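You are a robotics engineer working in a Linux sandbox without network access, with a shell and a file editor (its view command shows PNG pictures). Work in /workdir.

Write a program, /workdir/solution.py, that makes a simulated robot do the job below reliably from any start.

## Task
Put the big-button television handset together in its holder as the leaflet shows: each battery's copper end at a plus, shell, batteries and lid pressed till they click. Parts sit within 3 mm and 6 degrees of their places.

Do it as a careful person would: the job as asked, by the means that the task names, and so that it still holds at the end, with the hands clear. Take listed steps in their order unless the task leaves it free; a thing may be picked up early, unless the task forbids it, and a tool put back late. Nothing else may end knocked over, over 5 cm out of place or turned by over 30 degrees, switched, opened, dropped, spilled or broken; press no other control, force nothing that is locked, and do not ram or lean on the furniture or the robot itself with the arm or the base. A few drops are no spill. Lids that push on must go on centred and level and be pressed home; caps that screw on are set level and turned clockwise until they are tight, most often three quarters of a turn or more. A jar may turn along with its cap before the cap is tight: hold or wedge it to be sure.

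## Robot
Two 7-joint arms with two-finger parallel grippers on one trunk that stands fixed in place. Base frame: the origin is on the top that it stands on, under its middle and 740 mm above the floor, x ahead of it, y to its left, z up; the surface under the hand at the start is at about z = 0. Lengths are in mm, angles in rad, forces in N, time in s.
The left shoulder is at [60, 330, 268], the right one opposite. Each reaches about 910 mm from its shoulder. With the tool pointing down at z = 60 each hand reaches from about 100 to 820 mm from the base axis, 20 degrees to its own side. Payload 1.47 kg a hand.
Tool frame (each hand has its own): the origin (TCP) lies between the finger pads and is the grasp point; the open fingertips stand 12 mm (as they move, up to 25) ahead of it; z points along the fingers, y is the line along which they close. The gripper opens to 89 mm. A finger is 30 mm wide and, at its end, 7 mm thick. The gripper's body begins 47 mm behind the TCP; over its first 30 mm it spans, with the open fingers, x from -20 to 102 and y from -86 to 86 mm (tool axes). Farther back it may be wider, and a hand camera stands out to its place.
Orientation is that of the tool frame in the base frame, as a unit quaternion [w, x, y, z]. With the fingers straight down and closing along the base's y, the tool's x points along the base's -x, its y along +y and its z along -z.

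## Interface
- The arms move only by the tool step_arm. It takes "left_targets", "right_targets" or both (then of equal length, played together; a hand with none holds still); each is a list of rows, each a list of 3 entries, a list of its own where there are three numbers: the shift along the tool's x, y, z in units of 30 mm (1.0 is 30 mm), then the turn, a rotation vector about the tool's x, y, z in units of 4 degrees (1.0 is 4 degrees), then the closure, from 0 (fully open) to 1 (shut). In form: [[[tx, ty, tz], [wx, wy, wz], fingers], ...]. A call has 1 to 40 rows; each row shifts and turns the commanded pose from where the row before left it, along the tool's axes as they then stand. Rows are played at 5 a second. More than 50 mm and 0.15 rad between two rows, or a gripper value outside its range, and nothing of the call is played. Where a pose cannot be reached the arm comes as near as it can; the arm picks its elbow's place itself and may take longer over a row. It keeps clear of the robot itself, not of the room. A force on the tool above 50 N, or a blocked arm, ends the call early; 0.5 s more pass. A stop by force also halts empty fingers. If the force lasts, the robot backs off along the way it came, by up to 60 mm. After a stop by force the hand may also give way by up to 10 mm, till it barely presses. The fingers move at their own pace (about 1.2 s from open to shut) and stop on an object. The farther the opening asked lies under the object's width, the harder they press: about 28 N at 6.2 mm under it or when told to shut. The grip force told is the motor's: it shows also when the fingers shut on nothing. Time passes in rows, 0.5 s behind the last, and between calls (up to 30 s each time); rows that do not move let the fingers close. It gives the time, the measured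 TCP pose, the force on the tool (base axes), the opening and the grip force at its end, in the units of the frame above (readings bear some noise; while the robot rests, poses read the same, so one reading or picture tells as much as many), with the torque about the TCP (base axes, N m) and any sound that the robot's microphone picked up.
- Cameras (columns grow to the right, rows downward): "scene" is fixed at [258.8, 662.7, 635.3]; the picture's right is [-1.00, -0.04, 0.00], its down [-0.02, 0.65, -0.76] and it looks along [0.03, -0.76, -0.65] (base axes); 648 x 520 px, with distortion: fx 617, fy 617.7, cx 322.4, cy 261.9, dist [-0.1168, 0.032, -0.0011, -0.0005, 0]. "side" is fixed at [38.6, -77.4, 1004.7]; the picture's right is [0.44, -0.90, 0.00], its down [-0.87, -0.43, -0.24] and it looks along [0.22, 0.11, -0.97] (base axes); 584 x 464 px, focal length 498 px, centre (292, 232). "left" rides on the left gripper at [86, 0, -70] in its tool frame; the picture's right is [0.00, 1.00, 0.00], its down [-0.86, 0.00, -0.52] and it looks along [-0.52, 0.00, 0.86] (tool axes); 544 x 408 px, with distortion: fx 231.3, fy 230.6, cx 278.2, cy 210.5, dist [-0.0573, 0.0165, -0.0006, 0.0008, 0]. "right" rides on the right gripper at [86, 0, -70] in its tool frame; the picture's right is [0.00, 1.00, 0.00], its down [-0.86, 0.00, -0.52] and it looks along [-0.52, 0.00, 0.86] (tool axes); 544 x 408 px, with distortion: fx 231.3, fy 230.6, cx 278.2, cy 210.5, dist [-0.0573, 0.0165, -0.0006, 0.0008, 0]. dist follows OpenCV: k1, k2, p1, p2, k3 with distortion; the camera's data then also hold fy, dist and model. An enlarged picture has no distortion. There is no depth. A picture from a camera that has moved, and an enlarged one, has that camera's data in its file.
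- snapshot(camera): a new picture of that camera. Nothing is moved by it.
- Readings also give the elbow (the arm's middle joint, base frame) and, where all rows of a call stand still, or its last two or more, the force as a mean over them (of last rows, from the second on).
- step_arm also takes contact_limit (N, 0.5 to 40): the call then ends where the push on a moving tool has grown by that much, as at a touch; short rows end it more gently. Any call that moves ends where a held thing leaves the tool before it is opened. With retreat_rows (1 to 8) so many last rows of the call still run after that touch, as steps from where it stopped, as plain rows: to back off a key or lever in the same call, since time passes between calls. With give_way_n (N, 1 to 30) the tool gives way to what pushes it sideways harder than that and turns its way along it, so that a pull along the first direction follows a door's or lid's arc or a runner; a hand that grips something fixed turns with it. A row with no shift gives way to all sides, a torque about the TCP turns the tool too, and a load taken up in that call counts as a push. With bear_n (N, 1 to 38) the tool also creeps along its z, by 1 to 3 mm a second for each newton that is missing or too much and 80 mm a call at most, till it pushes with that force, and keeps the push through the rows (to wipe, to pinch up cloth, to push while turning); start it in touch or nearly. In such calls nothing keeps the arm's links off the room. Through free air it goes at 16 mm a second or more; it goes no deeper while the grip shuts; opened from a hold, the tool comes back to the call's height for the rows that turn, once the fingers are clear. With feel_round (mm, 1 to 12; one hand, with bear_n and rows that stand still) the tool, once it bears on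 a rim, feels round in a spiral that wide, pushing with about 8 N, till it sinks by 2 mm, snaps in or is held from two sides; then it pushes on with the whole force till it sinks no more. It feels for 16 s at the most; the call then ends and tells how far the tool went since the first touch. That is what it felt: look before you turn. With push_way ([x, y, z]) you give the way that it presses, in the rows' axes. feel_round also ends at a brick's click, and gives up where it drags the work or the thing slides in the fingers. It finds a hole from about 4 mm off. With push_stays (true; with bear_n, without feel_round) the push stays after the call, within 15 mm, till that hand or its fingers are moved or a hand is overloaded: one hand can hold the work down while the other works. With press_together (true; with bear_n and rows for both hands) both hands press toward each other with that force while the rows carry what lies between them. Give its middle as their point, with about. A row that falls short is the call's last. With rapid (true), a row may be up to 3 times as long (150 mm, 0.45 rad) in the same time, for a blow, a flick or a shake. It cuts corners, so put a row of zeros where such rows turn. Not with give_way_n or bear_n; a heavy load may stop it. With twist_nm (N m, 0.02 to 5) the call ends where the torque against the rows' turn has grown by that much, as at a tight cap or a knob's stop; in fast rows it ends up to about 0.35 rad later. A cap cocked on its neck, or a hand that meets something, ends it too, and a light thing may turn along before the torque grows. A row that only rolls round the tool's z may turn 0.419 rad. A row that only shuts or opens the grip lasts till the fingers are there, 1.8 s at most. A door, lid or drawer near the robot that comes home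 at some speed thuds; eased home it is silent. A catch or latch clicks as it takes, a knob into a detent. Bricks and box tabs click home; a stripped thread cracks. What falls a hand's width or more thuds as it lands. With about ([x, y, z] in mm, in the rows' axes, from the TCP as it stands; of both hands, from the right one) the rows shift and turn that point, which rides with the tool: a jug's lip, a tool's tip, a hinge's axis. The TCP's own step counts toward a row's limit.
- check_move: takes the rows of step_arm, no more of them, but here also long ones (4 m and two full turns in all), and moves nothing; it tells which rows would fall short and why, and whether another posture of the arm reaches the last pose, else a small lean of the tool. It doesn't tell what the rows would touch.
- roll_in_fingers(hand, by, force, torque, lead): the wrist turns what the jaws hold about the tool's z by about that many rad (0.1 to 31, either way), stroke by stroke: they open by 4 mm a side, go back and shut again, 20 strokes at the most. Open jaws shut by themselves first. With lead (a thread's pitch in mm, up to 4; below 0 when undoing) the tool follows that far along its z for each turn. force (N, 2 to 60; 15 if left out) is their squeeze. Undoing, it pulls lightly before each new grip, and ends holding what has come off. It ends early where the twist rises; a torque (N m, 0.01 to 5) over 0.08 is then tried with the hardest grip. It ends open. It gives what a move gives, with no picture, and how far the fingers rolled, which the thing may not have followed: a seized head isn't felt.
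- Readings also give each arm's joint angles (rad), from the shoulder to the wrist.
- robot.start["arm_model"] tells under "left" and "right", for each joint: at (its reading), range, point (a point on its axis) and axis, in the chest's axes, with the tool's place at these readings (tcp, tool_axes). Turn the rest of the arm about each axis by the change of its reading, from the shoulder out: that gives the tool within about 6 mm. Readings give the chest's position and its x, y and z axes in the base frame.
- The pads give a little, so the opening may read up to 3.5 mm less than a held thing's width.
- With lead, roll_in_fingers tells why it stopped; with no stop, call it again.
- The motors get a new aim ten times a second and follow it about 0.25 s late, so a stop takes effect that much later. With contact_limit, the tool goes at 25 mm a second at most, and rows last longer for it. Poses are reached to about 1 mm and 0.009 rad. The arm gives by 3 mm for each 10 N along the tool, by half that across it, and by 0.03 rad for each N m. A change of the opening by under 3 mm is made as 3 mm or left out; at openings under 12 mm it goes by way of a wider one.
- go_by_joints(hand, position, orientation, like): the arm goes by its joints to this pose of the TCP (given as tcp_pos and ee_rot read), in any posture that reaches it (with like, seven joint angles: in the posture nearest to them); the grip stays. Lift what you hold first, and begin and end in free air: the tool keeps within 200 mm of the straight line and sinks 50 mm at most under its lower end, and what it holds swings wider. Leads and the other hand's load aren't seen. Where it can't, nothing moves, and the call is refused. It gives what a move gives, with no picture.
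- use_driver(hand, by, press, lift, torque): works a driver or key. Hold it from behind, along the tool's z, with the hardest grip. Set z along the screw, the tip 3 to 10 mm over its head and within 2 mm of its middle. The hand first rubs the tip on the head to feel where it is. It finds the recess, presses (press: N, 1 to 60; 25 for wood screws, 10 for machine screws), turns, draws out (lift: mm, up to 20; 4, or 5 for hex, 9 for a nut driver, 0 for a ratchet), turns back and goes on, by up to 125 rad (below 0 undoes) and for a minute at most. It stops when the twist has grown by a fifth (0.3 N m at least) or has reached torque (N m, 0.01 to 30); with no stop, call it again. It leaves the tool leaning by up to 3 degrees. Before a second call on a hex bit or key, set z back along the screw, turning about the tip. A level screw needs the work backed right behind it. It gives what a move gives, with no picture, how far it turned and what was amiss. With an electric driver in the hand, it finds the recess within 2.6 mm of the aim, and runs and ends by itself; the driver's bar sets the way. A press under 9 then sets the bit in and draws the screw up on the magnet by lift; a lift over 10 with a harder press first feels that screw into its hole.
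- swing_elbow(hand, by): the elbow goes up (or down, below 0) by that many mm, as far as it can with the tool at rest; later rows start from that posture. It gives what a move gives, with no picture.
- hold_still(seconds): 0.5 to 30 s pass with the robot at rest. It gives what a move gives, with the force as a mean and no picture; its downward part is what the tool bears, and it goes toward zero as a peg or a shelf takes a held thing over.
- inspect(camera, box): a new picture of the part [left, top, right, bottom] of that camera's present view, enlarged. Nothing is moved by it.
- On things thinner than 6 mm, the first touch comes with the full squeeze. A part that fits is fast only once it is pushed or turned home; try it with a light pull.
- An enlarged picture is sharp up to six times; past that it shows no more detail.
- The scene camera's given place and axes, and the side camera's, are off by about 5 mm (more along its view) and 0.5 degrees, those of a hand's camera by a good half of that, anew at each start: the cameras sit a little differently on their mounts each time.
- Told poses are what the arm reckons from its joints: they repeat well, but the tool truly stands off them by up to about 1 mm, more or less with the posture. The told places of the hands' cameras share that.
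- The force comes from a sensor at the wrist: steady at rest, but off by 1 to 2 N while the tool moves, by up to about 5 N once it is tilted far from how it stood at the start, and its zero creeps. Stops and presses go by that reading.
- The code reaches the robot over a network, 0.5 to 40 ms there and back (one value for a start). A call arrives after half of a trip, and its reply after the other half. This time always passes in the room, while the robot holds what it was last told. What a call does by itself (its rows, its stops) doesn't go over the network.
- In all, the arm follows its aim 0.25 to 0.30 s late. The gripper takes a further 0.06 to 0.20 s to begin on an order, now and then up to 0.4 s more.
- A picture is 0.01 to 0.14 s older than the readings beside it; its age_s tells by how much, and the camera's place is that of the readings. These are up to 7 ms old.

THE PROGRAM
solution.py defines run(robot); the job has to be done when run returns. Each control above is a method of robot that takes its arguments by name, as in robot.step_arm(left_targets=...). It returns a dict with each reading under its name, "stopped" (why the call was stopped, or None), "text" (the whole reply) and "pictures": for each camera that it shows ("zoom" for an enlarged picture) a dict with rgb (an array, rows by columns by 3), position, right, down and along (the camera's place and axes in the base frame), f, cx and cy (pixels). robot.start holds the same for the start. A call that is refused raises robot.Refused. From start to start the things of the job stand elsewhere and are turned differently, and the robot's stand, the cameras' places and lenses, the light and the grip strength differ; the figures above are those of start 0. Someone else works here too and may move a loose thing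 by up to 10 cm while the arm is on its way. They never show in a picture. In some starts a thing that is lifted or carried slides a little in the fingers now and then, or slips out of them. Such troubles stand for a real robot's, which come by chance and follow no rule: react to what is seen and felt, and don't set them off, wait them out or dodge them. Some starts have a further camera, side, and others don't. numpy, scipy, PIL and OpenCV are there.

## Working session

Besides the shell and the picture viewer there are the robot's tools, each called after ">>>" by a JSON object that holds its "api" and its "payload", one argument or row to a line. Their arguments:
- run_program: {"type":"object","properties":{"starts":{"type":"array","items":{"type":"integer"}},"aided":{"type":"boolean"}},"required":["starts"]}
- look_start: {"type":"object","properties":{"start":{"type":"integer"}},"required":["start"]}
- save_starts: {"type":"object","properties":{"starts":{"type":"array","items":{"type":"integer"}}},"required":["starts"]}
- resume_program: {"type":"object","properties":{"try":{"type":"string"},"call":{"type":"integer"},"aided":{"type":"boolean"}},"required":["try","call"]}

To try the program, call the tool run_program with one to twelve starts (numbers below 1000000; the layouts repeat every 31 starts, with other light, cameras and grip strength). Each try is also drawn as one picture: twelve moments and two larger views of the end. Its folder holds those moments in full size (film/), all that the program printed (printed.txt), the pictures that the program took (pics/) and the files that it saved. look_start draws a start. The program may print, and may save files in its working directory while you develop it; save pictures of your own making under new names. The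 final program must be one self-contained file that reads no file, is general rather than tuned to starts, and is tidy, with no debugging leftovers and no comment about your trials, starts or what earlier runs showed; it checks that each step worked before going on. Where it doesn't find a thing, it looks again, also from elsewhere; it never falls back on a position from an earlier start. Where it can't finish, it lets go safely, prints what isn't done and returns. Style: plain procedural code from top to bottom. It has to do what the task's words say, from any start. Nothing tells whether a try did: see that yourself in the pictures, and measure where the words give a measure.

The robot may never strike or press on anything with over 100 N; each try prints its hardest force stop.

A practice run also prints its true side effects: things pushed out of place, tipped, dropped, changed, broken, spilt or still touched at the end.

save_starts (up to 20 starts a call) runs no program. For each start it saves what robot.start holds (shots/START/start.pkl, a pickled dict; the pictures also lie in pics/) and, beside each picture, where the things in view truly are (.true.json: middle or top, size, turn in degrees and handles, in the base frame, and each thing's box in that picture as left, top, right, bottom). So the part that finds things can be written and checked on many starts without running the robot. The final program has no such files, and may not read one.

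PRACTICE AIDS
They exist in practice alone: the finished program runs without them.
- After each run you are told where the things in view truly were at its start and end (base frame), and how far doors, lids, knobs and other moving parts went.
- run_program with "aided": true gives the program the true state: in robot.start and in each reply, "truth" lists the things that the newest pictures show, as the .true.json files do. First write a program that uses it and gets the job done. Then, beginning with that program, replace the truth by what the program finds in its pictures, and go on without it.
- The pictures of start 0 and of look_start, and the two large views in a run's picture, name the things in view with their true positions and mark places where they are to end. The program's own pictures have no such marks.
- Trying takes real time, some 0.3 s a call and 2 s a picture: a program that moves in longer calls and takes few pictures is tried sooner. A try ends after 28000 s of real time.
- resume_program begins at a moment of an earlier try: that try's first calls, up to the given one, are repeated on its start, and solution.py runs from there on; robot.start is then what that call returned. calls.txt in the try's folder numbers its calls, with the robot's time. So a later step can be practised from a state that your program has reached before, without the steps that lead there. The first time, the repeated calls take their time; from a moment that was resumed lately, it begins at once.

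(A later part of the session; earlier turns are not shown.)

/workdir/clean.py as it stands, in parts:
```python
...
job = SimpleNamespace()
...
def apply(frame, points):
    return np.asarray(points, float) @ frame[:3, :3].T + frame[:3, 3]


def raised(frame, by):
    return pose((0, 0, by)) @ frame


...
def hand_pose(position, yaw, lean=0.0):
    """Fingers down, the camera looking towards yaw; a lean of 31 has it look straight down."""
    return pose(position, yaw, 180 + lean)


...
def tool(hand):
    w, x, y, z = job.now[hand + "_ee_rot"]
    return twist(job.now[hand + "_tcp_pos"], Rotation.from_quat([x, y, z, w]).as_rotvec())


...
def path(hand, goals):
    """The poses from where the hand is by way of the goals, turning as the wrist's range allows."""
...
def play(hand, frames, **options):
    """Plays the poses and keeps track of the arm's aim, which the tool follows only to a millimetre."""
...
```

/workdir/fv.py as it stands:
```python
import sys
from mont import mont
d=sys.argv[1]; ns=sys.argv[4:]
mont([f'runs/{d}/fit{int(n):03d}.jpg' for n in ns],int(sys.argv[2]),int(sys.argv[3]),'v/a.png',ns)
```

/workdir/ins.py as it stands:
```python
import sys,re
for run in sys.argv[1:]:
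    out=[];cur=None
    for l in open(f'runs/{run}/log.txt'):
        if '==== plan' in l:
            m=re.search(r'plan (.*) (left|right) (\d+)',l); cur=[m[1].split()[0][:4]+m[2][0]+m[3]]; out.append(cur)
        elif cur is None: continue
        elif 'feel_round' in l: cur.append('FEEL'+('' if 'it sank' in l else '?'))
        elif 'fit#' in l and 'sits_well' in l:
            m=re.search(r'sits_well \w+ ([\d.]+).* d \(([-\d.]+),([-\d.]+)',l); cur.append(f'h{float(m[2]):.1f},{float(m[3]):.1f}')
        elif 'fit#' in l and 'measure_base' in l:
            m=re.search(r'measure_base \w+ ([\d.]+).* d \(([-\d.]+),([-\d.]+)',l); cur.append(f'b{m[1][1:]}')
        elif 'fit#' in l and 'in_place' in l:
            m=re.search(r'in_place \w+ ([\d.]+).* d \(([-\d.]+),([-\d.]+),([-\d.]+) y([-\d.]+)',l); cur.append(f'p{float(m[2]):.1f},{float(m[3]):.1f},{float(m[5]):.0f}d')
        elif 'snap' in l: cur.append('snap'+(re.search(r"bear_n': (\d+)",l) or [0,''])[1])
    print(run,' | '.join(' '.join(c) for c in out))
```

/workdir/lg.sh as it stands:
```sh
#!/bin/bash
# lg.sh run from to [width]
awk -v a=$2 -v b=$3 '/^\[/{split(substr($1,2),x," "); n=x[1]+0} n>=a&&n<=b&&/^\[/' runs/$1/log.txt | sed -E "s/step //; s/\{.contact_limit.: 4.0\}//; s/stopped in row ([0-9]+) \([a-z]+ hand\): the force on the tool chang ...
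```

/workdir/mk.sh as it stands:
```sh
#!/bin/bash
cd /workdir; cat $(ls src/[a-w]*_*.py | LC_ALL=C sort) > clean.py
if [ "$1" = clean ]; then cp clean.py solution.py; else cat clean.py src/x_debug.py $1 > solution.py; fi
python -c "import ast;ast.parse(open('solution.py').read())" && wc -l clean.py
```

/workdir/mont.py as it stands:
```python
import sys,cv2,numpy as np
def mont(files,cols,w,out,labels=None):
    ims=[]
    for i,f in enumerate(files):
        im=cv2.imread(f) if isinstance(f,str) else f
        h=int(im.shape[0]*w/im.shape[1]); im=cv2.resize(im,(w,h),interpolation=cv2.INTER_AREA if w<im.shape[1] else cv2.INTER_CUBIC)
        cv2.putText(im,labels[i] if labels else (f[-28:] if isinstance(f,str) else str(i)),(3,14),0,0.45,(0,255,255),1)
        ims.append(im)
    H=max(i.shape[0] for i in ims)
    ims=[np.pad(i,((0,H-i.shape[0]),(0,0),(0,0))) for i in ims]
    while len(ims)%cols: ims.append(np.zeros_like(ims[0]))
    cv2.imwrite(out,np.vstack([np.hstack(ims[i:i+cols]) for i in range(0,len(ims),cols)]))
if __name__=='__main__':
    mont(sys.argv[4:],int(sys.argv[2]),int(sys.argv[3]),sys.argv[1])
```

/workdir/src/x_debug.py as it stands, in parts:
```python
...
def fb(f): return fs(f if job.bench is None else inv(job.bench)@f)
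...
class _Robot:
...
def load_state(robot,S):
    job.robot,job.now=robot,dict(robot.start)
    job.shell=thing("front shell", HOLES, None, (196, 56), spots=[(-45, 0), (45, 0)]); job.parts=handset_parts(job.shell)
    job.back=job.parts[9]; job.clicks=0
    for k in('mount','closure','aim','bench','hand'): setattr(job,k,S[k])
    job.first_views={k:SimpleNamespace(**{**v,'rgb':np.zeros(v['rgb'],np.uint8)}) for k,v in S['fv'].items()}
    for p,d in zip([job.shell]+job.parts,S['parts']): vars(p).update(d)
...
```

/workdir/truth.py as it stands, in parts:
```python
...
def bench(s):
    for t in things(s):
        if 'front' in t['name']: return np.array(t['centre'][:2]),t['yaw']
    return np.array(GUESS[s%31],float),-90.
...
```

>>> {"api": "run_program", "payload": {
  "starts": [2,4,6,7,12,17]
}}

```text
start 2: the program ran to its end; ended at 295 s after 242 calls; force stops 0; side effects: none; picture: runs/013_start2/film.png
truly, at the start (base frame, mm): round button middle [454.0, 145.0, 8.0], turned 14.0 degrees; rocker button middle [191.0, 158.0, 8.0], turned -78.0 degrees; rocker button middle [410.0, 200.0, 8.0], turned -99.0 degrees; big round button middle [249.0, 50.0, 8.0], turned -96.0 degrees; square button middle [333.0, 224.0, 8.0], turned 122.0 degrees; square button middle [171.0, 61.0, 8.0], turned -119.0 degrees; square button middle [320.0, 161.0, 8.0], turned 109.0 degrees; square button middle [487.0, 105.0, 8.0], turned -105.0 degrees; circuit board middle [474.0, -20.0, 17.0], turned -86.0 degrees; handset back shell middle [183.0, -101.0, 10.0], turned 105.0 degrees; copper-ended battery middle [337.0, -322.0, 5.0], turned -55.0 degrees; copper-ended battery middle [363.0, -216.0, 13.0], turned -100.0 degrees; battery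 lid middle [427.0, -228.0, 18.0], turned -100.0 degrees; handset front shell middle [355.0, -40.0, 24.0], turned -90.0 degrees; battery rest middle [378.0, -219.0, 9.0], turned -100.0 degrees; ribbed rest middle [474.0, -20.0, 6.0], turned -86.0 degrees
truly, at the end (base frame, mm): round button middle [367.0, -113.0, 19.0], turned 0.0 degrees; rocker button middle [368.0, -80.0, 19.0], turned -90.0 degrees; rocker button middle [343.0, -80.0, 19.0], turned -91.0 degrees; big round button middle [355.0, -42.0, 19.0], turned -91.0 degrees; square button middle [368.0, -10.0, 19.0], turned 90.0 degrees; square button middle [343.0, -10.0, 19.0], turned 180.0 degrees; square button middle [368.0, 18.0, 19.0], turned 90.0 degrees; square button middle [343.0, 18.0, 19.0], turned -90.0 degrees; circuit board middle [356.0, -40.0, 32.0], turned -90.0 degrees; handset back shell middle [355.0, -40.0, 33.0], turned -90.0 degrees; copper-ended battery middle [337.0, -322.0, 5.0], turned -55.0 degrees; copper-ended battery middle [352.0, 5.0, 43.0], turned -77.0 degrees; battery lid middle [427.0, -228.0, 18.0], turned -100.0 degrees; network plug middle [410.0, -523.0, 7.0], turned -90.0 degrees; video lead middle [294.0, -405.0, 3.0]
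212 grasp first battery fit67; 222 go; 225 put_back first battery fit70; Stopped: the first battery was not found. Not fitted: first battery, second battery, battery lid

start 4: the program ran to its end; ended at 333 s after 283 calls; force stops 0; side effects: none; picture: runs/013_start4/film.png
truly, at the start (base frame, mm): round button middle [493.0, 177.0, 8.0], turned 77.0 degrees; rocker button middle [109.0, 140.0, 8.0], turned 158.0 degrees; rocker button middle [421.0, 149.0, 8.0], turned 25.0 degrees; big round button middle [324.0, 117.0, 8.0], turned -79.0 degrees; square button middle [463.0, 251.0, 8.0], turned -61.0 degrees; square button middle [274.0, 179.0, 8.0], turned -23.0 degrees; square button middle [234.0, 176.0, 8.0], turned -28.0 degrees; square button middle [389.0, 88.0, 8.0], turned 91.0 degrees; circuit board middle [461.0, -25.0, 17.0], turned -85.0 degrees; handset back shell middle [205.0, 10.0, 10.0], turned -132.0 degrees; copper-ended battery middle [332.0, -276.0, 11.0], turned -94.0 degrees; copper-ended battery middle [440.0, -292.0, 5.0], turned 174.0 degrees; battery lid middle [464.0, -227.0, 18.0], turned -89.0 degrees; handset front shell middle [355.0, -40.0, 24.0], turned -90.0 degrees; ribbed rest middle [461.0, -25.0, 6.0], turned -85.0 degrees; handset leaflet middle [628.0, -3.0, 133.0], turned -89.0 degrees
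truly, at the end (base frame, mm): round button middle [367.0, -114.0, 19.0], turned 94.0 degrees; rocker button middle [368.0, -80.0, 19.0], turned 90.0 degrees; rocker button middle [343.0, -80.0, 19.0], turned 91.0 degrees; big round button middle [356.0, -42.0, 19.0], turned -89.0 degrees; square button middle [368.0, -11.0, 19.0], turned -90.0 degrees; square button middle [343.0, -10.0, 19.0], turned -1.0 degrees; square button middle [368.0, 18.0, 19.0], turned 0.0 degrees; square button middle [343.0, 18.0, 19.0], turned 90.0 degrees; circuit board middle [356.0, -41.0, 32.0], turned -90.0 degrees; handset back shell middle [356.0, -40.0, 33.0], turned -90.0 degrees; copper-ended battery middle [348.0, 9.0, 37.0], turned -90.0 degrees; copper-ended battery middle [363.0, 9.0, 37.0], turned 90.0 degrees; battery lid middle [356.0, 9.0, 43.0], turned -90.0 degrees; network plug middle [410.0, -523.0, 7.0], turned -90.0 degrees; video lead middle [293.0, -405.0, 3.0]
The handset is put together.

start 6: the program ran to its end; ended at 463 s after 361 calls; force stops 0; side effects: none; picture: runs/013_start6/film.png
truly, at the start (base frame, mm): round button middle [471.0, 88.0, 8.0], turned -99.0 degrees; rocker button middle [324.0, 180.0, 8.0], turned 43.0 degrees; rocker button middle [401.0, 234.0, 8.0], turned 13.0 degrees; big round button middle [336.0, 124.0, 8.0], turned 126.0 degrees; square button middle [472.0, 178.0, 8.0], turned 139.0 degrees; square button middle [211.0, 110.0, 8.0], turned -126.0 degrees; square button middle [303.0, 269.0, 8.0], turned -101.0 degrees; square button middle [413.0, 175.0, 8.0], turned -33.0 degrees; circuit board middle [471.0, -52.0, 17.0], turned -91.0 degrees; handset back shell middle [205.0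, -33.0, 10.0], turned 73.0 degrees; copper-ended battery middle [243.0, -230.0, 5.0], turned 18.0 degrees; copper-ended battery middle [310.0, -265.0, 13.0], turned -73.0 degrees; battery lid middle [371.0, -246.0, 18.0], turned -73.0 degrees; handset front shell middle [355.0, -40.0, 24.0], turned -90.0 degrees; ribbed rest middle [471.0, -52.0, 6.0], turned -91.0 degrees; handset leaflet middle [620.0, -45.0, 133.0], turned -92.0 degrees
truly, at the end (base frame, mm): round button middle [366.0, -113.0, 19.0], turned -91.0 degrees; rocker button middle [368.0, -80.0, 19.0], turned 90.0 degrees; rocker button middle [342.0, -80.0, 19.0], turned -90.0 degrees; big round button middle [355.0, -42.0, 19.0], turned 88.0 degrees; square button middle [368.0, -10.0, 19.0], turned 90.0 degrees; square button middle [342.0, -10.0, 19.0], turned -180.0 degrees; square button middle [368.0, 18.0, 19.0], turned -90.0 degrees; square button middle [342.0, 18.0, 19.0], turned 0.0 degrees; circuit board middle [355.0, -40.0, 32.0], turned -90.0 degrees; handset back shell middle [355.0, -40.0, 33.0], turned -90.0 degrees; copper-ended battery middle [362.0, 9.0, 37.0], turned 90.0 degrees; copper-ended battery middle [347.0, 9.0, 37.0], turned -90.0 degrees; battery lid middle [356.0, 11.0, 47.0], turned -90.0 degrees; network plug middle [410.0, -523.0, 7.0], turned -90.0 degrees; video lead middle [293.0, -405.0, 3.0]
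192 go; 195 put_back back shell fit65; 232 grasp first battery fit74; 263 grasp second battery fit83; 299 lower_in battery lid fit92; 305 put_back battery lid fit92; 320 in_place battery lid fit96; 332 lower_in battery lid fit99; 338 put_back battery lid fit99; 350 lower_in battery lid fit102; 356 put_back battery lid fit102; 360 locate battery lid fit104; Stopped: the battery lid would not go in. Not fitted: battery lid

start 7: the program ran to its end; ended at 377 s after 279 calls; force stops 0; side effects: none; picture: runs/013_start7/film.png
truly, at the start (base frame, mm): round button middle [397.0, 164.0, 8.0], turned 164.0 degrees; rocker button middle [241.0, 182.0, 8.0], turned -87.0 degrees; rocker button middle [465.0, 161.0, 8.0], turned -121.0 degrees; big round button middle [301.0, 102.0, 8.0], turned -75.0 degrees; square button middle [346.0, 282.0, 8.0], turned 91.0 degrees; square button middle [286.0, 185.0, 8.0], turned -68.0 degrees; square button middle [230.0, 98.0, 8.0], turned -93.0 degrees; square button middle [277.0, 20.0, 8.0], turned -106.0 degrees; circuit board middle [438.0, -3.0, 17.0], turned -91.0 degrees; handset back shell middle [150.0, -63.0, 10.0], turned -62.0 degrees; copper-ended battery middle [273.0, -112.0, 5.0], turned 12.0 degrees; copper-ended battery middle [296.0, -315.0, 10.0], turned 81.0 degrees; battery lid middle [359.0, -279.0, 18.0], turned -103.0 degrees; handset front shell middle [355.0, -40.0, 24.0], turned -90.0 degrees; handset leaflet middle [609.0, -64.0, 133.0], turned -89.0 degrees; battery rest middle [310.0, -268.0, 9.0], turned -103.0 degrees
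truly, at the end (base frame, mm): round button middle [366.0, -113.0, 19.0], turned -177.0 degrees; rocker button middle [368.0, -80.0, 19.0], turned -90.0 degrees; rocker button middle [342.0, -80.0, 19.0], turned -90.0 degrees; big round button middle [355.0, -41.0, 19.0], turned -82.0 degrees; square button middle [368.0, -10.0, 19.0], turned 89.0 degrees; square button middle [342.0, -10.0, 19.0], turned -90.0 degrees; square button middle [368.0, 19.0, 19.0], turned -90.0 degrees; square button middle [342.0, 18.0, 19.0], turned -90.0 degrees; circuit board middle [355.0, -40.0, 32.0], turned -90.0 degrees; handset back shell middle [355.0, -39.0, 33.0], turned -90.0 degrees; copper-ended battery middle [348.0, 10.0, 37.0], turned -90.0 degrees; copper-ended battery middle [362.0, 10.0, 37.0], turned 90.0 degrees; battery lid middle [355.0, 10.0, 43.0], turned -90.0 degrees; network plug middle [410.0, -523.0, 7.0], turned -90.0 degrees; video lead middle [294.0, -405.0, 3.0]
The handset is put together.

start 12: the program ran to its end; ended at 84 s after 76 calls; force stops 0; side effects: none; picture: runs/013_start12/film.png
truly, at the start (base frame, mm): round button middle [300.0, 325.0, 8.0], turned 81.0 degrees; rocker button middle [412.0, 204.0, 8.0], turned -167.0 degrees; rocker button middle [195.0, 433.0, 8.0], turned -100.0 degrees; big round button middle [384.0, 302.0, 8.0], turned 17.0 degrees; square button middle [211.0, 367.0, 8.0], turned -85.0 degrees; square button middle [501.0, 387.0, 8.0], turned -108.0 degrees; square button middle [258.0, 269.0, 8.0], turned -164.0 degrees; square button middle [420.0, 359.0, 8.0], turned 19.0 degrees; circuit board middle [315.0, 540.0, 17.0], turned 48.0 degrees; handset back shell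 middle [619.0, 450.0, 10.0], turned -177.0 degrees; copper-ended battery middle [624.0, 673.0, 5.0], turned -165.0 degrees; copper-ended battery middle [513.0, 657.0, 13.0], turned 63.0 degrees; battery lid middle [456.0, 687.0, 18.0], turned 63.0 degrees; handset leaflet middle [210.0, 670.0, 133.0], turned 45.0 degrees; ribbed rest middle [315.0, 540.0, 6.0], turned 48.0 degrees; handset front shell middle [414.0, 492.0, 24.0], turned 45.0 degrees
truly, at the end (base frame, mm): round button middle [457.0, 551.0, 19.0], turned 136.0 degrees; rocker button middle [433.0, 529.0, 19.0], turned -135.0 degrees; rocker button middle [195.0, 433.0, 8.0], turned -100.0 degrees; big round button middle [384.0, 302.0, 8.0], turned 17.0 degrees; square button middle [211.0, 367.0, 8.0], turned -85.0 degrees; square button middle [501.0, 387.0, 8.0], turned -108.0 degrees; square button middle [258.0, 269.0, 8.0], turned -164.0 degrees; square button middle [420.0, 359.0, 8.0], turned 19.0 degrees; circuit board middle [315.0, 540.0, 17.0], turned 48.0 degrees; handset back shell middle [619.0, 450.0, 10.0], turned -177.0 degrees; copper-ended battery middle [624.0, 673.0, 5.0], turned -165.0 degrees; copper-ended battery middle [513.0, 657.0, 13.0], turned 63.0 degrees; battery lid middle [456.0, 687.0, 18.0], turned 63.0 degrees; handset leaflet middle [210.0, 670.0, 133.0], turned 45.0 degrees; handset front shell middle [413.0, 492.0, 24.0], turned 45.0 degrees; battery rest middle [500.0, 664.0, 9.0], turned 63.0 degrees
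71 go; 72 go; 73 go; 74 go; 75 go; Stopped: the second rocker would not go in. Not fitted: second rocker, big button, orange button, green button, yellow button, blue button, circuit board, back shell, first battery, second battery, battery lid
76 go;

start 17: the program ran to its end; ended at 533 s after 350 calls; force stops 0; side effects: none; picture: runs/013_start17/film.png
truly, at the start (base frame, mm): round button middle [526.0, -213.0, 8.0], turned 22.0 degrees; rocker button middle [353.0, -247.0, 8.0], turned -101.0 degrees; rocker button middle [435.0, -68.0, 8.0], turned -83.0 degrees; big round button middle [431.0, -232.0, 8.0], turned -40.0 degrees; square button middle [432.0, -144.0, 8.0], turned -3.0 degrees; square button middle [426.0, -302.0, 8.0], turned -175.0 degrees; square button middle [324.0, -182.0, 8.0], turned -128.0 degrees; square button middle [548.0, -181.0, 8.0], turned -31.0 degrees; circuit board middle [638.0, -288.0, 17.0], turned -48.0 degrees; handset back shell middle [438.0, -461.0, 10.0], turned 162.0 degrees; copper-ended battery middle [590.0, -513.0, 5.0], turned -134.0 degrees; copper-ended battery middle [695.0, -521.0, 13.0], turned -32.0 degrees; battery lid middle [729.0, -466.0, 18.0], turned -32.0 degrees; handset leaflet middle [712.0, -135.0, 133.0], turned -47.0 degrees; handset front shell middle [562.0, -343.0, 24.0], turned -45.0 degrees; ribbed rest middle [638.0, -288.0, 6.0], turned -48.0 degrees
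truly, at the end (base frame, mm): round button middle [621.0, -387.0, 19.0], turned 48.0 degrees; rocker button middle [599.0, -362.0, 19.0], turned -45.0 degrees; rocker button middle [580.0, -380.0, 19.0], turned 135.0 degrees; big round button middle [562.0, -345.0, 19.0], turned -44.0 degrees; square button middle [549.0, -312.0, 19.0], turned -45.0 degrees; square button middle [531.0, -331.0, 19.0], turned -135.0 degrees; square button middle [529.0, -293.0, 19.0], turned -135.0 degrees; square button middle [511.0, -311.0, 19.0], turned -45.0 degrees; circuit board middle [561.0, -343.0, 32.0], turned -45.0 degrees; handset back shell middle [561.0, -343.0, 33.0], turned -45.0 degrees; copper-ended battery middle [522.0, -313.0, 37.0], turned -45.0 degrees; copper-ended battery middle [532.0, -303.0, 37.0], turned 135.0 degrees; battery lid middle [728.0, -466.0, 18.0], turned -32.0 degrees
227 grasp second battery fit73; 235 grasp second battery fit76; 271 lower_in battery lid fit85; 277 put_back battery lid fit85; 289 lower_in battery lid fit88; 295 put_back battery lid fit88; 307 lower_in battery lid fit91; 313 put_back battery lid fit91; 325 lower_in battery lid fit94; 331 put_back battery lid fit94; 343 lower_in battery lid fit97; 349 put_back battery lid fit97; Stopped: the battery lid would not go in. Not fitted: battery lid
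```

```bash
cd /workdir && ./lg.sh 013_start2 208 226 200 | grep -v "plan\|measure"; echo; ./lg.sh 013_start6 189 200 260| grep -v "plan"; echo;  ./lg.sh 013_start6 229 243 130 | grep "creep\|holding\|locate"; ./lg.sh 013_start6 259 272 130 | grep "creep\|holding\|locate"; echo; ./lg.sh 013_start6 290 321 200 | grep -v "plan\|slide"
```

```text
[209 244s] r go/hover 8 (178.18,8.13,65.48 y-10.90 t-0.7,-0.2) F [0. 0.2 0.4] o 30.4 
[210 244s] fit#66 locate BATTERY 0.88 (176.56,8.33,11.64 y-10.35 t0.8,0.0) d (-2.49,-0.27,3.41 y0.30 t-0.1,-0.0)
[210 244s] fit#67 locate BATTERY 0.87 (175.51,8.51,13.22 y-10.33 t-0.0,0.0) d (-1.07,-0.01,-0.02 y0.02 t-0.0,0.0)
[211 245s] r slide/grasp 3 (175.68,8.03,50.18 y-10.32 t-0.1,-0.2) F [0.2 0. 0.5] o 16.3 
[212 247s] r creep/grasp 9 (175.48,8.93,38.18 y-10.32 t-0.1,-0.2) F [ 0. -0.2 1.2] o 16.3 TOUCH 9
[212 247s] !!!! FAILED grasp first battery
[213 248s] r set_opening/let_go/pick_ 1 (175.48,8.83,38.08 y-10.32 t-0.1,-0.2) F [0. 0. 0.5] o 24.3 
[214 250s] r slide/lift/let_go 4 (175.08,8.63,68.48 y-10.32 t-0.1,-0.1) F [0.1 0.3 0.2] o 24.3 
[215 255s] r go/hover 25 (-49.63,-6.58,94.88 y179.82 t0.2,-0.1) F [-0.2 0.1 0.3] o 60.5 
[217 258s] r go/hover 8 (175.88,8.33,69.98 y169.59 t0.2,-0.0) F [-0.6 -0.1 0.3] o 30.4 
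[218 258s] fit#69 locate BATTERY 0.87 (175.66,8.46,13.32 y-10.41 t1.3,0.0) d (0.16,-0.02,0.10 y-0.07 t1.3,0.0)
[218 258s] fit#70 locate BATTERY 0.82 (175.42,8.51,13.23 y-10.43 t0.0,0.0) d (-0.24,0.00,0.00 y-0.03 t0.0,0.0)
[219 259s] r slide/grasp 3 (175.18,8.53,49.78 y169.59 t0.2,-0.0) F [0.1 0.1 0.5] o 16.3 
[220 261s] r creep/grasp 8 (175.28,9.03,38.18 y169.59 t0.1,0.1) F [-0.3 -0.1 1.3] o 16.3 TOUCH 8
[221 262s] r set_opening/holding/gras 1 (175.18,9.13,38.38 y169.59 t0.1,0.1) F [-0.2 0.3 1.4] o 9.3 
[222 265s] GO FAILED right (-49.26,-6.49,78.28 y179.95 t-0.0,-0.0) at (-50.13,-7.28,77.88 y179.98 t0.1,0.1) [ 0.19 0.21 0.68 2.32 -0.21 0.67 2.6 ] [153.1, -279.0, 546.2] time_s: 264.7
[223 265s] r set_opening/holding/put_ 1 (-50.03,-7.18,77.88 y179.98 t-0.1,0.1) F [-0.2 0.2 0.4] o 0.0 
[224 266s] r set_opening/let_go/put_b 1 (-50.03,-7.18,77.88 y179.98 t-0.1,0.1) F [-0.1 0.2 0.3] o 18.9 
[225 268s] r slide/lift/let_go 4 (-50.53,-6.88,108.38 y179.98 t-0.1,0.1) F [-0.3 0.2 0.3] o 18.9 
[225 268s] !!!! FAILED put_back first battery
[226 271s] r go/look_for 13 (0.04,-104.80,254.78 y-89.79 t-0.1,0.1) F [-0.2 0.3 0.2] o 88.3 

[189 201s] r slide/grasp 3 (-8.64,-149.44,41.72 y162.49 t-0.2,0.0) F [-0.1 0.1 0.3] o 70.0 
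[190 203s] r creep/grasp 8 (-8.74,-148.94,28.12 y162.49 t-0.2,0.0) F [0.1 0.2 0.3] o 70.0 
[191 205s] r set_opening/holding/gras 1 (-9.04,-148.84,28.22 y162.49 t-0.2,0.0) F [-0.5 0.2 1.9] o 56.0 
[192 207s] r go/put_in 25 (-8.06,-133.14,84.92 y145.08 t0.1,-0.1) F [0.2 0.1 0. ] o 20.0 stopped in row 5 (right hand): the held thing left the tool; the commanded pose is now the measured one {'stopped in row 5 (right hand)': 'the held thing left the tool; th
[192 207s] GO FAILED right (1.34,-0.29,69.36 y0.28 t0.0,-0.0) at (-8.06,-133.14,84.92 y145.08 t0.1,-0.1) [ 2.13 -0.35 -1.1 2.67 -0.5 0.7 -2.66] [140.9, -371.8, 551.1] time_s: 206.7
[193 207s] r set_opening/holding/put_ 1 (-7.86,-133.14,84.92 y145.19 t0.1,-0.2) F [-0.1 0.4 0.1] o 0.0 
[194 209s] r set_opening/let_go/put_b 1 (-7.86,-133.14,84.82 y145.19 t0.1,-0.2) F [-0.1 0.1 0.1] o 64.4 
[195 210s] r slide/lift/let_go 4 (-7.66,-133.04,115.02 y145.19 t0.1,-0.1) F [ 0.1 -0.1 -0.2] o 64.4 
[195 210s] !!!! FAILED put_back back shell
[196 213s] r go/look_for 10 (-0.52,-70.14,249.72 y89.70 t15.1,0.1) F [-0.7 0.1 0.2] o 88.8 
[198 213s] fit#66 identify BACK 0.96 (-6.86,-131.64,-0.21 y159.51 t-0.0,-0.0) d (0.22,-0.42,-0.24 y-0.22 t-0.0,-0.0)
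[199 217s] r go/hover 15 (1.31,-0.23,86.32 y0.22 t-0.0,0.0) F [0. 0.1 0.3] o 60.0 

[230 256s] fit#73 locate BATTERY 0.81 (224.42,-45.24,12.05 y16.94 t0.4,-0.0) d (-2.86,-0.05,4.83 y-0.59 t-0.5,0.0)
[230 256s] fit#74 locate BATTERY 0.81 (223.61,-45.52,13.26 y16.88 t-0.0,-0.0) d (-0.86,-0.03,-0.02 y-0.06 t-0.0,-0.0)
[232 260s] r creep/grasp 9 (223.95,-45.31,37.92 y16.89 t0.1,0.1) F [-0.1 0.3 0.5] o 16.0 TOUCH 8
[238 271s] fit#76 locate BATTERY 0.89 (223.81,-46.06,13.46 y16.97 t1.3,-0.0) d (0.30,0.26,0.21 y0.09 t1.3,-0.0)
[238 271s] fit#77 locate BATTERY 0.81 (223.51,-46.12,13.28 y16.90 t0.0,0.0) d (-0.31,0.03,0.00 y-0.07 t0.0,0.0)
[240 275s] r creep/grasp 8 (223.35,-45.91,38.02 y-163.11 t-0.1,0.2) F [ 0.1 -0.3 0.5] o 16.0 TOUCH 8
[241 276s] r set_opening/holding/gras 1 (223.25,-45.81,38.32 y-163.11 t-0.1,0.2) F [0.3 0.6 1.2] o 9.2 
[261 307s] fit#82 locate BATTERY 0.82 (189.13,-110.88,3.95 y108.12 t0.2,-0.0) d (-0.05,0.23,0.67 y-0.93 t-1.3,-0.0)
[261 307s] fit#83 locate BATTERY 0.81 (189.48,-111.80,5.26 y108.16 t-0.0,0.0) d (-0.98,-0.05,-0.02 y0.04 t-0.0,0.0)
[263 310s] l creep/grasp 8 (189.52,-112.34,32.62 y108.12 t0.1,0.0) F [0.2 0.6 1.3] o 16.8 TOUCH 7
[269 323s] fit#85 locate BATTERY 0.86 (189.09,-111.51,4.92 y108.25 t1.5,-0.0) d (-0.71,-0.27,-0.34 y0.09 t1.5,-0.0)
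[269 323s] fit#86 locate BATTERY 0.79 (189.09,-111.56,5.28 y108.21 t0.0,0.0) d (-0.05,0.01,0.00 y-0.04 t0.0,0.0)
[271 327s] l creep/grasp 8 (189.12,-111.74,28.02 y-71.53 t0.1,0.1) F [ 0.3 -0.4 0.4] o 16.8 
[272 328s] l set_opening/holding/gras 1 (189.12,-111.74,28.02 y-71.53 t0.1,0.1) F [ 0.2 -0.2 0.4] o 10.4 

[290 353s] l go/hover 8 (204.79,16.07,74.42 y-73.26 t0.1,-0.1) F [ 0.6 -0.4 0. ] o 74.8 
[291 353s] fit#91 locate LID 0.79 (204.73,17.65,19.08 y17.56 t0.0,0.0) d (-0.23,0.33,-0.18 y0.70 t0.0,0.1)
[293 357s] l creep/grasp 8 (204.39,17.47,39.92 y-72.58 t0.1,0.0) F [ 0.6 -0.2 0.2] o 68.8 
[294 359s] l set_opening/holding/gras 1 (204.39,17.47,40.02 y-72.58 t0.1,0.0) F [0.6 0. 0.5] o 54.8 
[295 362s] l go/put_in 10 (-50.49,0.61,75.12 y-89.71 t-0.1,-0.1) F [ 0.3 -0.3 0.5] o 54.8 
[296 362s] fit#92 sits_well LID 0.45 (-50.95,0.93,54.29 y0.21 t-0.1,-0.1) d (-0.41,0.34,0.01 y-0.08 t0.1,0.0)
[298 364s] l creep/lower_in 5 (-50.30,1.01,66.42 y-89.71 t0.0,-0.2) F [0.4 0.2 0.9] o 54.8 TOUCH 5
[299 371s] l bear/lower_in 5 (-48.99,-0.28,66.62 y-89.14 t0.3,-0.3) F [0.9 0.6 0.9] o 54.8 {'bear_n': 6, 'feel_round': 3} stopped in row 5 (left hand): it sank and bears again, or is held from two sid
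[299 371s] !!!! FAILED lower_in battery lid
[301 373s] l set_opening/holding/put_ 1 (-48.69,-0.48,81.12 y-89.14 t0.3,-0.3) F [ 0.5 -0.3 0.2] o 54.8 
[302 376s] l go/put_back 9 (204.09,17.07,54.82 y-72.58 t-0.1,0.2) F [ 0.4 -0.3 0.1] o 54.8 
[303 379s] l creep/put_back 9 (204.59,17.77,40.02 y-72.58 t-0.0,0.2) F [ 0.6 -0.7 2.4] o 54.8 
[304 380s] l set_opening/let_go/put_b 1 (204.09,17.17,38.22 y-72.58 t-0.0,0.2) F [ 0.5 -0.3 0.2] o 62.8 
[305 381s] !!!! FAILED put_back battery lid
[306 383s] l go/hover 8 (-50.99,-0.09,99.02 y-90.17 t-0.2,-0.3) F [ 0.2 -0.4 0.3] o 60.0 
[307 383s] fit#93 measure_base BACK 0.85 (-0.78,0.16,22.77 y0.14 t-0.2,0.1) d (0.76,-0.66,-0.07 y0.17 t0.0,0.0)
[308 386s] l go/hover 8 (204.79,17.97,73.82 y-72.34 t0.1,0.0) F [0.4 0.1 0. ] o 74.8 
[309 386s] fit#94 locate LID 0.76 (203.94,17.18,18.88 y17.28 t0.1,0.0) d (-0.06,-0.47,-0.20 y-0.28 t0.0,-0.0)
[311 389s] l creep/grasp 8 (204.39,17.57,39.22 y-72.45 t0.1,0.0) F [ 0.6 -0.2 0.2] o 68.8 
[312 391s] l set_opening/holding/gras 1 (204.39,17.57,39.42 y-72.45 t0.1,0.0) F [ 0.6 -0.3 0.4] o 55.2 
[313 394s] l go/put_in 10 (-50.59,0.51,74.62 y-89.83 t0.0,-0.3) F [ 0.2 -0.3 0.2] o 55.2 
[314 394s] fit#95 sits_well LID 0.43 (-51.12,0.44,54.28 y0.15 t-0.3,0.0) d (-0.41,0.21,-0.00 y-0.02 t0.0,0.0)
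[316 396s] l creep/lower_in 6 (-50.20,0.81,65.72 y-89.83 t0.0,-0.3) F [-0.1 -0.6 1. ] o 55.2 TOUCH 6
[317 397s] l set_opening/let_go/put_i 1 (-50.20,0.81,65.72 y-89.83 t0.0,-0.3) F [ 0.2 -0.3 0.3] o 62.8 
[319 400s] l go/hover 2 (-49.59,0.01,98.02 y-89.83 t0.0,-0.3) F [ 0.4 -0.4 0.2] o 79.2 
[320 400s] fit#96 in_place LID 0.55 (-51.38,-0.50,43.07 y0.16 t-0.2,0.1) d (-1.17,-0.51,0.12 y0.01 t-0.0,-0.0)
[320 400s] !!!! FAILED in_place battery lid
[321 403s] l go/hover 13 (-49.79,0.11,99.32 y179.90 t-0.1,-0.2) F [ 0.1 -0.1 0.5] o 60.0 
```

```bash
cd /workdir && ./lg.sh 013_start17 224 246 130 | grep "creep\|holding\|locate"; ./lg.sh 013_start17 262 277 330 | grep -v "plan"; echo; ./lg.sh 013_start12 68 76 300
```

```text
[225 290s] fit#72 locate BATTERY 0.90 (218.69,-31.78,13.24 y13.50 t0.9,-0.0) d (3.84,-0.08,5.73 y-0.52 t-0.6,-0.0)
[225 290s] fit#73 locate BATTERY 0.82 (218.62,-31.79,13.38 y13.52 t0.0,-0.0) d (-0.07,0.01,0.00 y0.01 t0.0,-0.0)
[227 294s] r creep/grasp 9 (218.89,-31.15,38.83 y-166.41 t-0.0,-0.1) F [-0.4 0.5 0.4] o 16.0 TOUCH 9
[233 305s] fit#75 locate BATTERY 0.80 (219.42,-32.25,12.87 y13.44 t-1.5,-0.0) d (0.21,0.11,-0.51 y-0.07 t-1.5,-0.0)
[233 305s] fit#76 locate BATTERY 0.67 (218.91,-32.36,13.38 y13.47 t-0.0,0.0) d (-0.53,0.00,-0.01 y0.02 t-0.0,0.0)
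[235 309s] r creep/grasp 8 (219.45,-31.86,38.63 y13.44 t-0.0,-0.1) F [-1.3 0.8 3. ] o 16.0 
[241 320s] fit#78 locate BATTERY 0.90 (218.88,-31.73,13.34 y13.49 t1.2,-0.0) d (0.58,-0.13,-0.04 y0.02 t1.2,-0.0)
[241 320s] fit#79 locate BATTERY 0.81 (218.71,-31.77,13.39 y13.50 t0.0,-0.0) d (-0.18,0.01,0.00 y0.01 t0.0,-0.0)
[243 323s] r creep/grasp 8 (218.74,-32.00,38.83 y-166.45 t-0.1,-0.2) F [-1.6 0.8 3.2] o 16.0 
[244 324s] r set_opening/holding/gras 1 (219.45,-32.00,39.03 y-166.45 t0.1,-0.1) F [-1.3 0.1 3.9] o 9.2 
[262 351s] r go/hover 8 (204.86,31.07,73.83 y-76.41 t0.0,-0.0) F [-0.2 0.5 -0.2] o 74.8 
[263 351s] fit#84 locate LID 0.73 (204.77,31.28,19.19 y13.53 t0.0,-0.0) d (0.21,-0.58,-0.10 y0.19 t-0.0,0.0)
[264 353s] r slide/grasp 3 (204.65,31.99,53.23 y-76.41 t0.0,0.2) F [-0.6 0.3 0.2] o 68.8 
[265 355s] r creep/grasp 8 (204.93,31.71,39.43 y-76.41 t0.0,0.2) F [-0.5 0.5 0.1] o 68.8 
[266 357s] r set_opening/holding/gras 1 (204.93,31.71,39.53 y-76.41 t0.0,0.2) F [-0.3 0.4 0.1] o 54.9 
[267 359s] r go/put_in 10 (-49.61,0.37,74.23 y-89.85 t-0.1,-0.7) F [-0.4 0.8 -0.1] o 54.9 
[268 359s] fit#85 sits_well LID 0.44 (-49.89,0.22,53.99 y0.10 t-0.6,-0.1) d (-0.04,0.28,0.00 y-0.06 t0.1,-0.1)
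[269 360s] r slide/lower_in 2 (-48.20,1.07,71.33 y-89.95 t-0.3,-0.2) F [ 0. 0.6 -0.1] o 54.9 
[270 362s] r creep/lower_in 6 (-48.62,1.21,65.63 y-89.95 t-0.3,-0.1) F [-0.5 0.5 0.6] o 54.9 TOUCH 6
[271 379s] r bear/lower_in 5 (-50.04,-0.34,65.73 y-89.80 t0.0,0.5) F [ 4.5 -1.1 5.2] o 54.9 {'bear_n': 6, 'feel_round': 3} {'the right tool went since the first touch': [-2.3, -0.1, 0.1]}
[271 379s] !!!! FAILED lower_in battery lid
[272 380s] r slide/lift/put_in 3 (-53.22,-2.53,76.33 y-89.80 t-0.4,0.3) F [-0.3 0.4 -0.1] o 54.9 
[273 381s] r set_opening/holding/put_ 1 (-53.15,-2.32,76.53 y-89.80 t-0.4,0.3) F [-0.2 0.4 0. ] o 54.9 
[274 384s] r go/put_back 9 (204.37,32.27,54.13 y-76.57 t-0.0,0.3) F [-0.4 0.5 0.2] o 54.9 
[275 386s] r creep/put_back 9 (204.65,32.84,39.43 y-76.57 t0.1,-0.1) F [0.2 0.2 1.7] o 54.9 
[276 387s] r set_opening/let_go/put_b 1 (204.23,31.99,38.13 y-76.57 t0.1,-0.1) F [-0.1 0.6 0. ] o 62.8 
[277 389s] r slide/lift/let_go 4 (204.37,33.26,68.13 y-76.57 t0.1,-0.1) F [-0.1 0.7 -0.2] o 62.8 
[277 389s] !!!! FAILED put_back battery lid

[68 72s] fit#30 identify ROCKER 0.78 (-195.76,113.54,0.14 y34.97 t-0.0,0.0) d (-0.15,-0.31,0.02 y0.07 t-0.0,0.0)
[69 72s] fit#31 identify BATTERY 0.83 (190.34,48.21,7.61 y17.44 t0.9,0.0) d (-1.20,-0.31,2.24 y-0.23 t0.9,0.0)
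[70 72s] fit#32 identify LID 0.79 (167.48,108.15,18.96 y-162.20 t-0.0,0.0) d (-0.54,-0.06,-0.16 y0.19 t-0.0,0.0)
[70 72s] ==== plan second rocker left 90 (-195.76,113.54,0.14 y34.97 t-0.0,0.0)
[71 76s] l go/hover 8 (-115.12,85.80,153.92 y110.51 t-0.2,-0.1) F [ 0.4 0. -0.1] o 33.6 stopped in row 5 (left hand): the arm was blocked; the commanded pose is now the measured one {'the left forearm leant on something, up to 51 N': '', 'hardest press of base, trunk or arm so far': '50 N', 'stops s
[71 76s] GO FAILED left (-195.76,113.54,69.94 y124.97 t-0.0,0.0) at (-115.12,85.80,153.92 y110.51 t-0.2,-0.1) [-0.1 -0.78 -0.49 2.84 -0.4 1.05 -0.68] [-116.1, 337.0, 507.9] time_s: 75.6
[71 76s] ==== plan second rocker left 0 (-195.76,113.54,0.14 y34.97 t-0.0,0.0)
[72 78s] l go/hover 12 (-128.75,91.55,140.02 y96.96 t-1.0,-0.0) F [ 0.2 -0.1 -0.1] o 27.5 stopped in row 4 (left hand): the arm was blocked (forearm on something outside); the commanded pose is now the measured one {'the left forearm leant on something, up to 66 N': '', 'hardest press of base, trunk
[72 78s] GO FAILED left (-195.76,113.54,69.94 y34.97 t0.0,0.0) at (-128.75,91.55,140.02 y96.96 t-1.0,-0.0) [-0.14 -0.82 -0.48 2.91 -0.41 1.04 -0.92] [-123.8, 328.3, 502.2] time_s: 77.6
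[72 78s] ==== plan second rocker left 180 (-195.76,113.54,0.14 y34.97 t-0.0,0.0)
[73 81s] l go/hover 17 (-188.95,112.75,90.92 y-159.04 t-0.8,0.3) F [0. 0.2 0.3] o 27.5 stopped in row 15 (left hand): the arm was blocked (forearm on something outside); the commanded pose is now the measured one {'the left forearm leant on something, up to 61 N': '', 'hardest press of base, trunk o
[73 81s] GO FAILED left (-195.76,113.54,69.94 y-145.03 t-0.0,-0.0) at (-188.95,112.75,90.92 y-159.04 t-0.8,0.3) [-0.28 -1.13 -0.59 3.16 -0.58 1.12 0.88] [-185.1, 289.0, 431.9] time_s: 81.0
[73 81s] ==== plan second rocker left 90 (-195.76,113.54,0.14 y34.97 t-0.0,0.0)
[74 82s] l go/hover 12 (-188.52,116.85,90.72 y-159.87 t-0.5,-0.6) F [0.1 0. 0. ] o 33.6 stopped in row 2 (left hand): the arm was blocked (forearm on something outside); the commanded pose is now the measured one {'the left forearm leant on something, up to 45 N': '', 'hardest press of base, trunk o
[74 82s] GO FAILED left (-195.76,113.54,69.94 y124.97 t-0.0,0.0) at (-188.52,116.85,90.72 y-159.87 t-0.5,-0.6) [-0.28 -1.13 -0.6 3.16 -0.6 1.12 0.87] [-185.0, 290.1, 433.1] time_s: 81.9
[74 82s] ==== plan second rocker left 0 (-195.76,113.54,0.14 y34.97 t-0.0,0.0)
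[75 83s] l go/hover 23 (-189.92,121.52,89.22 y-164.46 t-0.6,-1.5) F [ 0.2 -0.1 -0.1] o 27.5 stopped in row 3 (left hand): the arm was blocked (forearm on something outside); the commanded pose is now the measured one {'the left forearm leant on something, up to 55 N': '', 'hardest press of base, tru
[75 83s] GO FAILED left (-195.76,113.54,69.94 y34.97 t0.0,0.0) at (-189.92,121.52,89.22 y-164.46 t-0.6,-1.5) [-0.28 -1.12 -0.61 3.16 -0.62 1.14 0.8 ] [-183.9, 290.9, 433.9] time_s: 82.9
[76 84s] l go/park 40 (-192.46,123.65,90.12 y-164.06 t-0.9,-2.4) F [ 0. 0.1 -0.2] o 27.5 stopped in row 2 (left hand): the arm was blocked (forearm on something outside); the commanded pose is now the measured one {'the left forearm leant on something, up to 53 N': '', 'hardest press of base, trunk 
[76 84s] GO FAILED left (-549.87,-184.22,300.12 y-90.12 t-0.0,-0.0) at (-192.46,123.65,90.12 y-164.06 t-0.9,-2.4) [-0.28 -1.13 -0.59 3.16 -0.62 1.16 0.8 ] [-185.0, 289.9, 433.2] time_s: 83.7
```

```bash
cd /workdir && n=$(grep "plan big" runs/013_start7/log.txt | sed -E 's/^\[([0-9]+).*/\1/'); ./lg.sh 013_start7 $n $((n+16)) 150; python ins.py 013_start7; rm -f v/a.png; python fv.py 013_start6 4 480 91 92 96 104
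```

```text
[91 106s] fit#35 in_place ROCKER 0.90 (41.08,-13.49,11.07 y179.95 t-0.0,-0.0) d (-0.10,0.21,0.10 y-0.17 t-0.0,-0.0)
[91 106s] ==== plan big button right 180 (-141.85,-53.41,0.05 y-75.38 t-0.0,0.0)
[92 108s] r go/hover 7 (-142.17,-53.27,69.48 y104.56 t-0.1,-0.2) F [-0.1 -0.1 0.3] o 31.5 {'head pan, tilt': [-0.012, 1.134]}
[93 108s] fit#36 locate BIG 0.92 (-142.38,-53.86,0.48 y-75.05 t-0.0,0.0) d (-0.32,0.44,0.43 y0.33 t-0.0,0.0)
[94 110s] r slide/grasp 3 (-142.47,-53.87,49.18 y105.15 t-0.2,-0.1) F [-0.1 -0.1 0.1] o 25.5 {'head pan, tilt': [-0.012, 1.134]}
[95 112s] r creep/grasp 8 (-142.87,-53.77,35.48 y105.15 t-0.1,-0.2) F [-0.1 0.1 0. ] o 25.5 {'head pan, tilt': [-0.012, 1.134]}
[96 113s] r set_opening/holding/gras 1 (-142.87,-53.77,35.58 y105.15 t0.2,0.0) F [-0.6 -0.2 0.2] o 11.5 {'head pan, tilt': [-0.012, 1.134]}
[97 115s] r go/put_in 8 (4.05,-1.25,56.58 y89.97 t-0.0,-0.1) F [-0.1 -0.3 -0.1] o 11.5 {'head pan, tilt': [-0.012, 1.134]}
[98 115s] fit#37 sits_well BIG 0.82 (4.01,-1.98,21.57 y-90.05 t-0.0,0.1) d (0.47,-0.11,-0.01 y-0.02 t-0.0,-0.0)
[99 115s] fit#38 measure_base shell 0.79 (0.60,-0.89,-0.23 y0.12 t0.0,-0.0) d (-0.35,-0.03,-0.20 y0.00 t0.0,-0.0)
[100 116s] r slide/lower_in 2 (2.65,-1.15,53.28 y89.97 t-0.0,-0.1) F [-0.1 0.1 -0.1] o 11.5 {'head pan, tilt': [-0.012, 1.134]}
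[101 118s] r creep/lower_in 4 (2.75,-0.45,49.08 y89.97 t-0.0,-0.1) F [-0.2 0.5 0.1] o 11.5 {'head pan, tilt': [-0.012, 1.134]}
[102 119s] r set_opening/let_go/put_i 1 (2.55,-0.35,49.08 y90.09 t-0.0,0.1) F [-0.1 0.1 0. ] o 20.3 {'head pan, tilt': [-0.012, 1.134]}
[103 120s] r slide/lift/let_go 4 (2.45,-0.45,79.08 y90.09 t0.0,0.2) F [-0.2 0.2 -0.1] o 20.3 {'head pan, tilt': [-0.012, 1.134]}
[104 122s] r go/hover 4 (2.75,-0.65,80.58 y90.09 t-0.0,0.1) F [-0.3 0.3 0.2] o 35.7 {'head pan, tilt': [-0.012, 1.134]}
[105 122s] fit#39 in_place BIG 0.93 (3.23,-0.77,10.80 y-90.29 t-0.0,0.0) d (-0.12,0.63,0.02 y-0.41 t-0.0,0.0)
[105 122s] ==== plan orange button right 270 (-321.41,-8.50,-0.08 y-179.04 t0.0,-0.0)
[106 124s] r go/hover 10 (-321.44,-8.54,69.48 y91.00 t0.1,0.0) F [-0.1 -0.2 -0.2] o 27.6 {'head pan, tilt': [-0.012, 1.134]}
[107 124s] fit#40 locate SQUARE 0.98 (-320.97,-10.13,-0.12 y-178.90 t-0.0,-0.0) d (0.43,-0.13,-0.04 y0.13 t-0.0,-0.0)
013_start7 rounr90 h-0.0,0.4 b.74 p0.2,0.4,-1d | firsr90 h-0.3,1.5 b.87 FEEL p-1.2,0.1,0d | secor270 h0.1,0.1 b.90 p-0.1,0.2,-0d | bigr180 h0.5,-0.1 b.79 p-0.1,0.6,-0d | oranr270 h-0.1,-0.2 b.86 FEEL? p1.6,-0.2,0d | greer270 h0.1,-0.1 b.78 FEEL p-0.6,0.8,-0d | yellr270 h0.1,0.4 b.84 p-1.2,-0.6,-0d | bluer180 h0.3,-0.2 b.70 FEEL? p-0.9,-0.9,1d | circr90 b.88 h0.4,-0.2 p-0.0,0.4,-0d | backr0 b.50 h0.2,-0.6 p1.5,0.1,-0d snap22 p1.3,-0.3,0d | firsr0 b.99 h0.7,-0.3 p-0.8,-0.1,-0d snap12 p-0.8,0.2,-0d | secor180 b.97 h0.6,0.2 p-0.3,0.4,0d snap12 p-0.6,0.4,-0d | battr0 b.99 h0.4,-0.2 FEEL p1.7,-2.0,0d snap12 p0.2,-0.5,1d
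```

View /workdir/v/a.png

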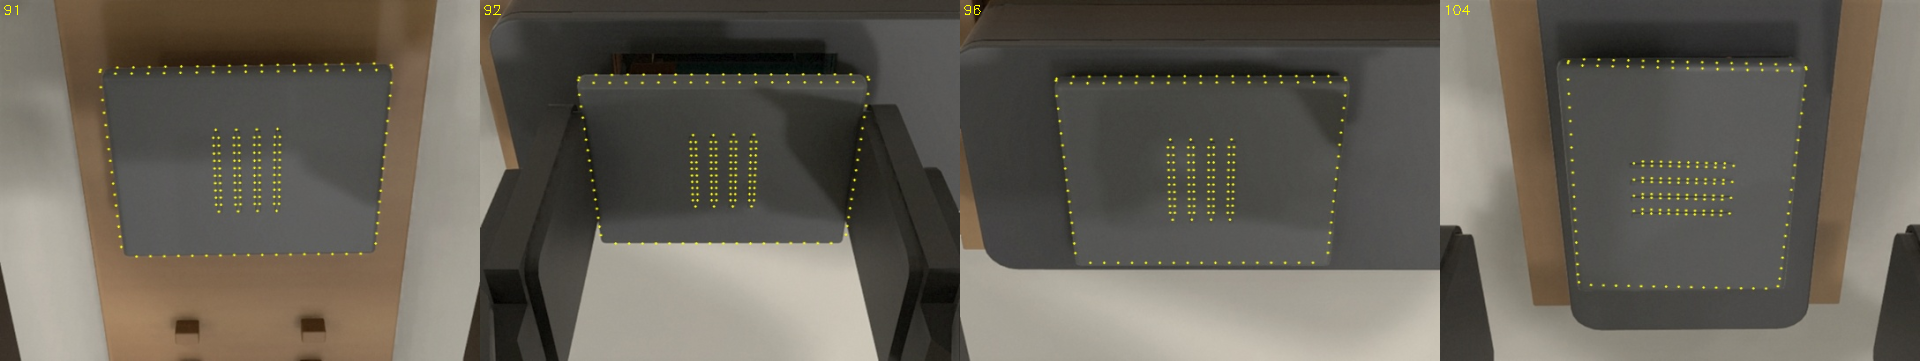

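```bash
cd /workdir && cat > rs.py <<'E'
"""rs.py RUN CALL [body.py]: build a solution that resumes from a saved state"""
import sys,base64,subprocess,glob
run,call=sys.argv[1],int(sys.argv[2])
S=base64.b64encode(open(f'runs/{run}/state{call:04d}.pkl','rb').read()).decode()
body=open(sys.argv[3]).read() if len(sys.argv)>3 else ''
open('/tmp/extra.py','w').write(f'''
import base64
def begin(robot):
    load_state(robot,pickle.loads(base64.b64decode("{S}")))
    _calls[0]={call}; job.now.setdefault('time_s',0); call("hold_still",seconds=0.5)
def find_holder(): pass
def calibrate_hands(): pass
'''+body)
subprocess.run(['./mk.sh','/tmp/extra.py'])
E
ls runs/013_start12/state*; sed -n 60,68p runs/013_start12/calls.txt | cut -c1-100
cat > exp1.py <<'E'
def run(robot):
    robot=_Robot(robot); begin(robot); h='left'
    def el(t): print(t,fb(tool(h)),'elbow',apply(inv(job.bench),job.now['left_elbow']).round(),np.round(job.now['left_joint angles'],2))
    el('start')
    goal=job.bench@hand_pose((-195.8,113.5,85),125)
    fr=path(h,[raised(job.aim[h],10),goal])
    r=call('swing_elbow',hand=h,by=200); el('swung'); print(r['stopped'],r['text'][-200:])
    for f in fr:
        r=play(h,[f]); el(str(r['stopped'])[:30])
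        if r['stopped']: break
        if apply(inv(job.bench),job.now['left_elbow'])[1]>215:
            r=call('swing_elbow',hand=h,by=200); el('swung')
    call('hold_still',seconds=3); play(h,[job.aim[h]]*15); el('rest')
E
c=$(ls runs/013_start12/state* | sed -n 3p | grep -oE "[0-9]{4}"); echo $c; python rs.py 013_start12 $c exp1.py
```

```text
runs/013_start12/state0017.pkl
runs/013_start12/state0046.pkl
runs/013_start12/state0060.pkl
runs/013_start12/state0071.pkl
runs/013_start12/state0072.pkl
runs/013_start12/state0073.pkl
runs/013_start12/state0074.pkl
60 66.0 s inspect
61 69.4 s step_arm
62 69.4 s snapshot
63 69.5 s inspect
64 69.7 s inspect
65 69.8 s inspect
66 71.7 s step_arm
67 71.8 s snapshot
68 71.8 s inspect
0060
943 clean.py
```

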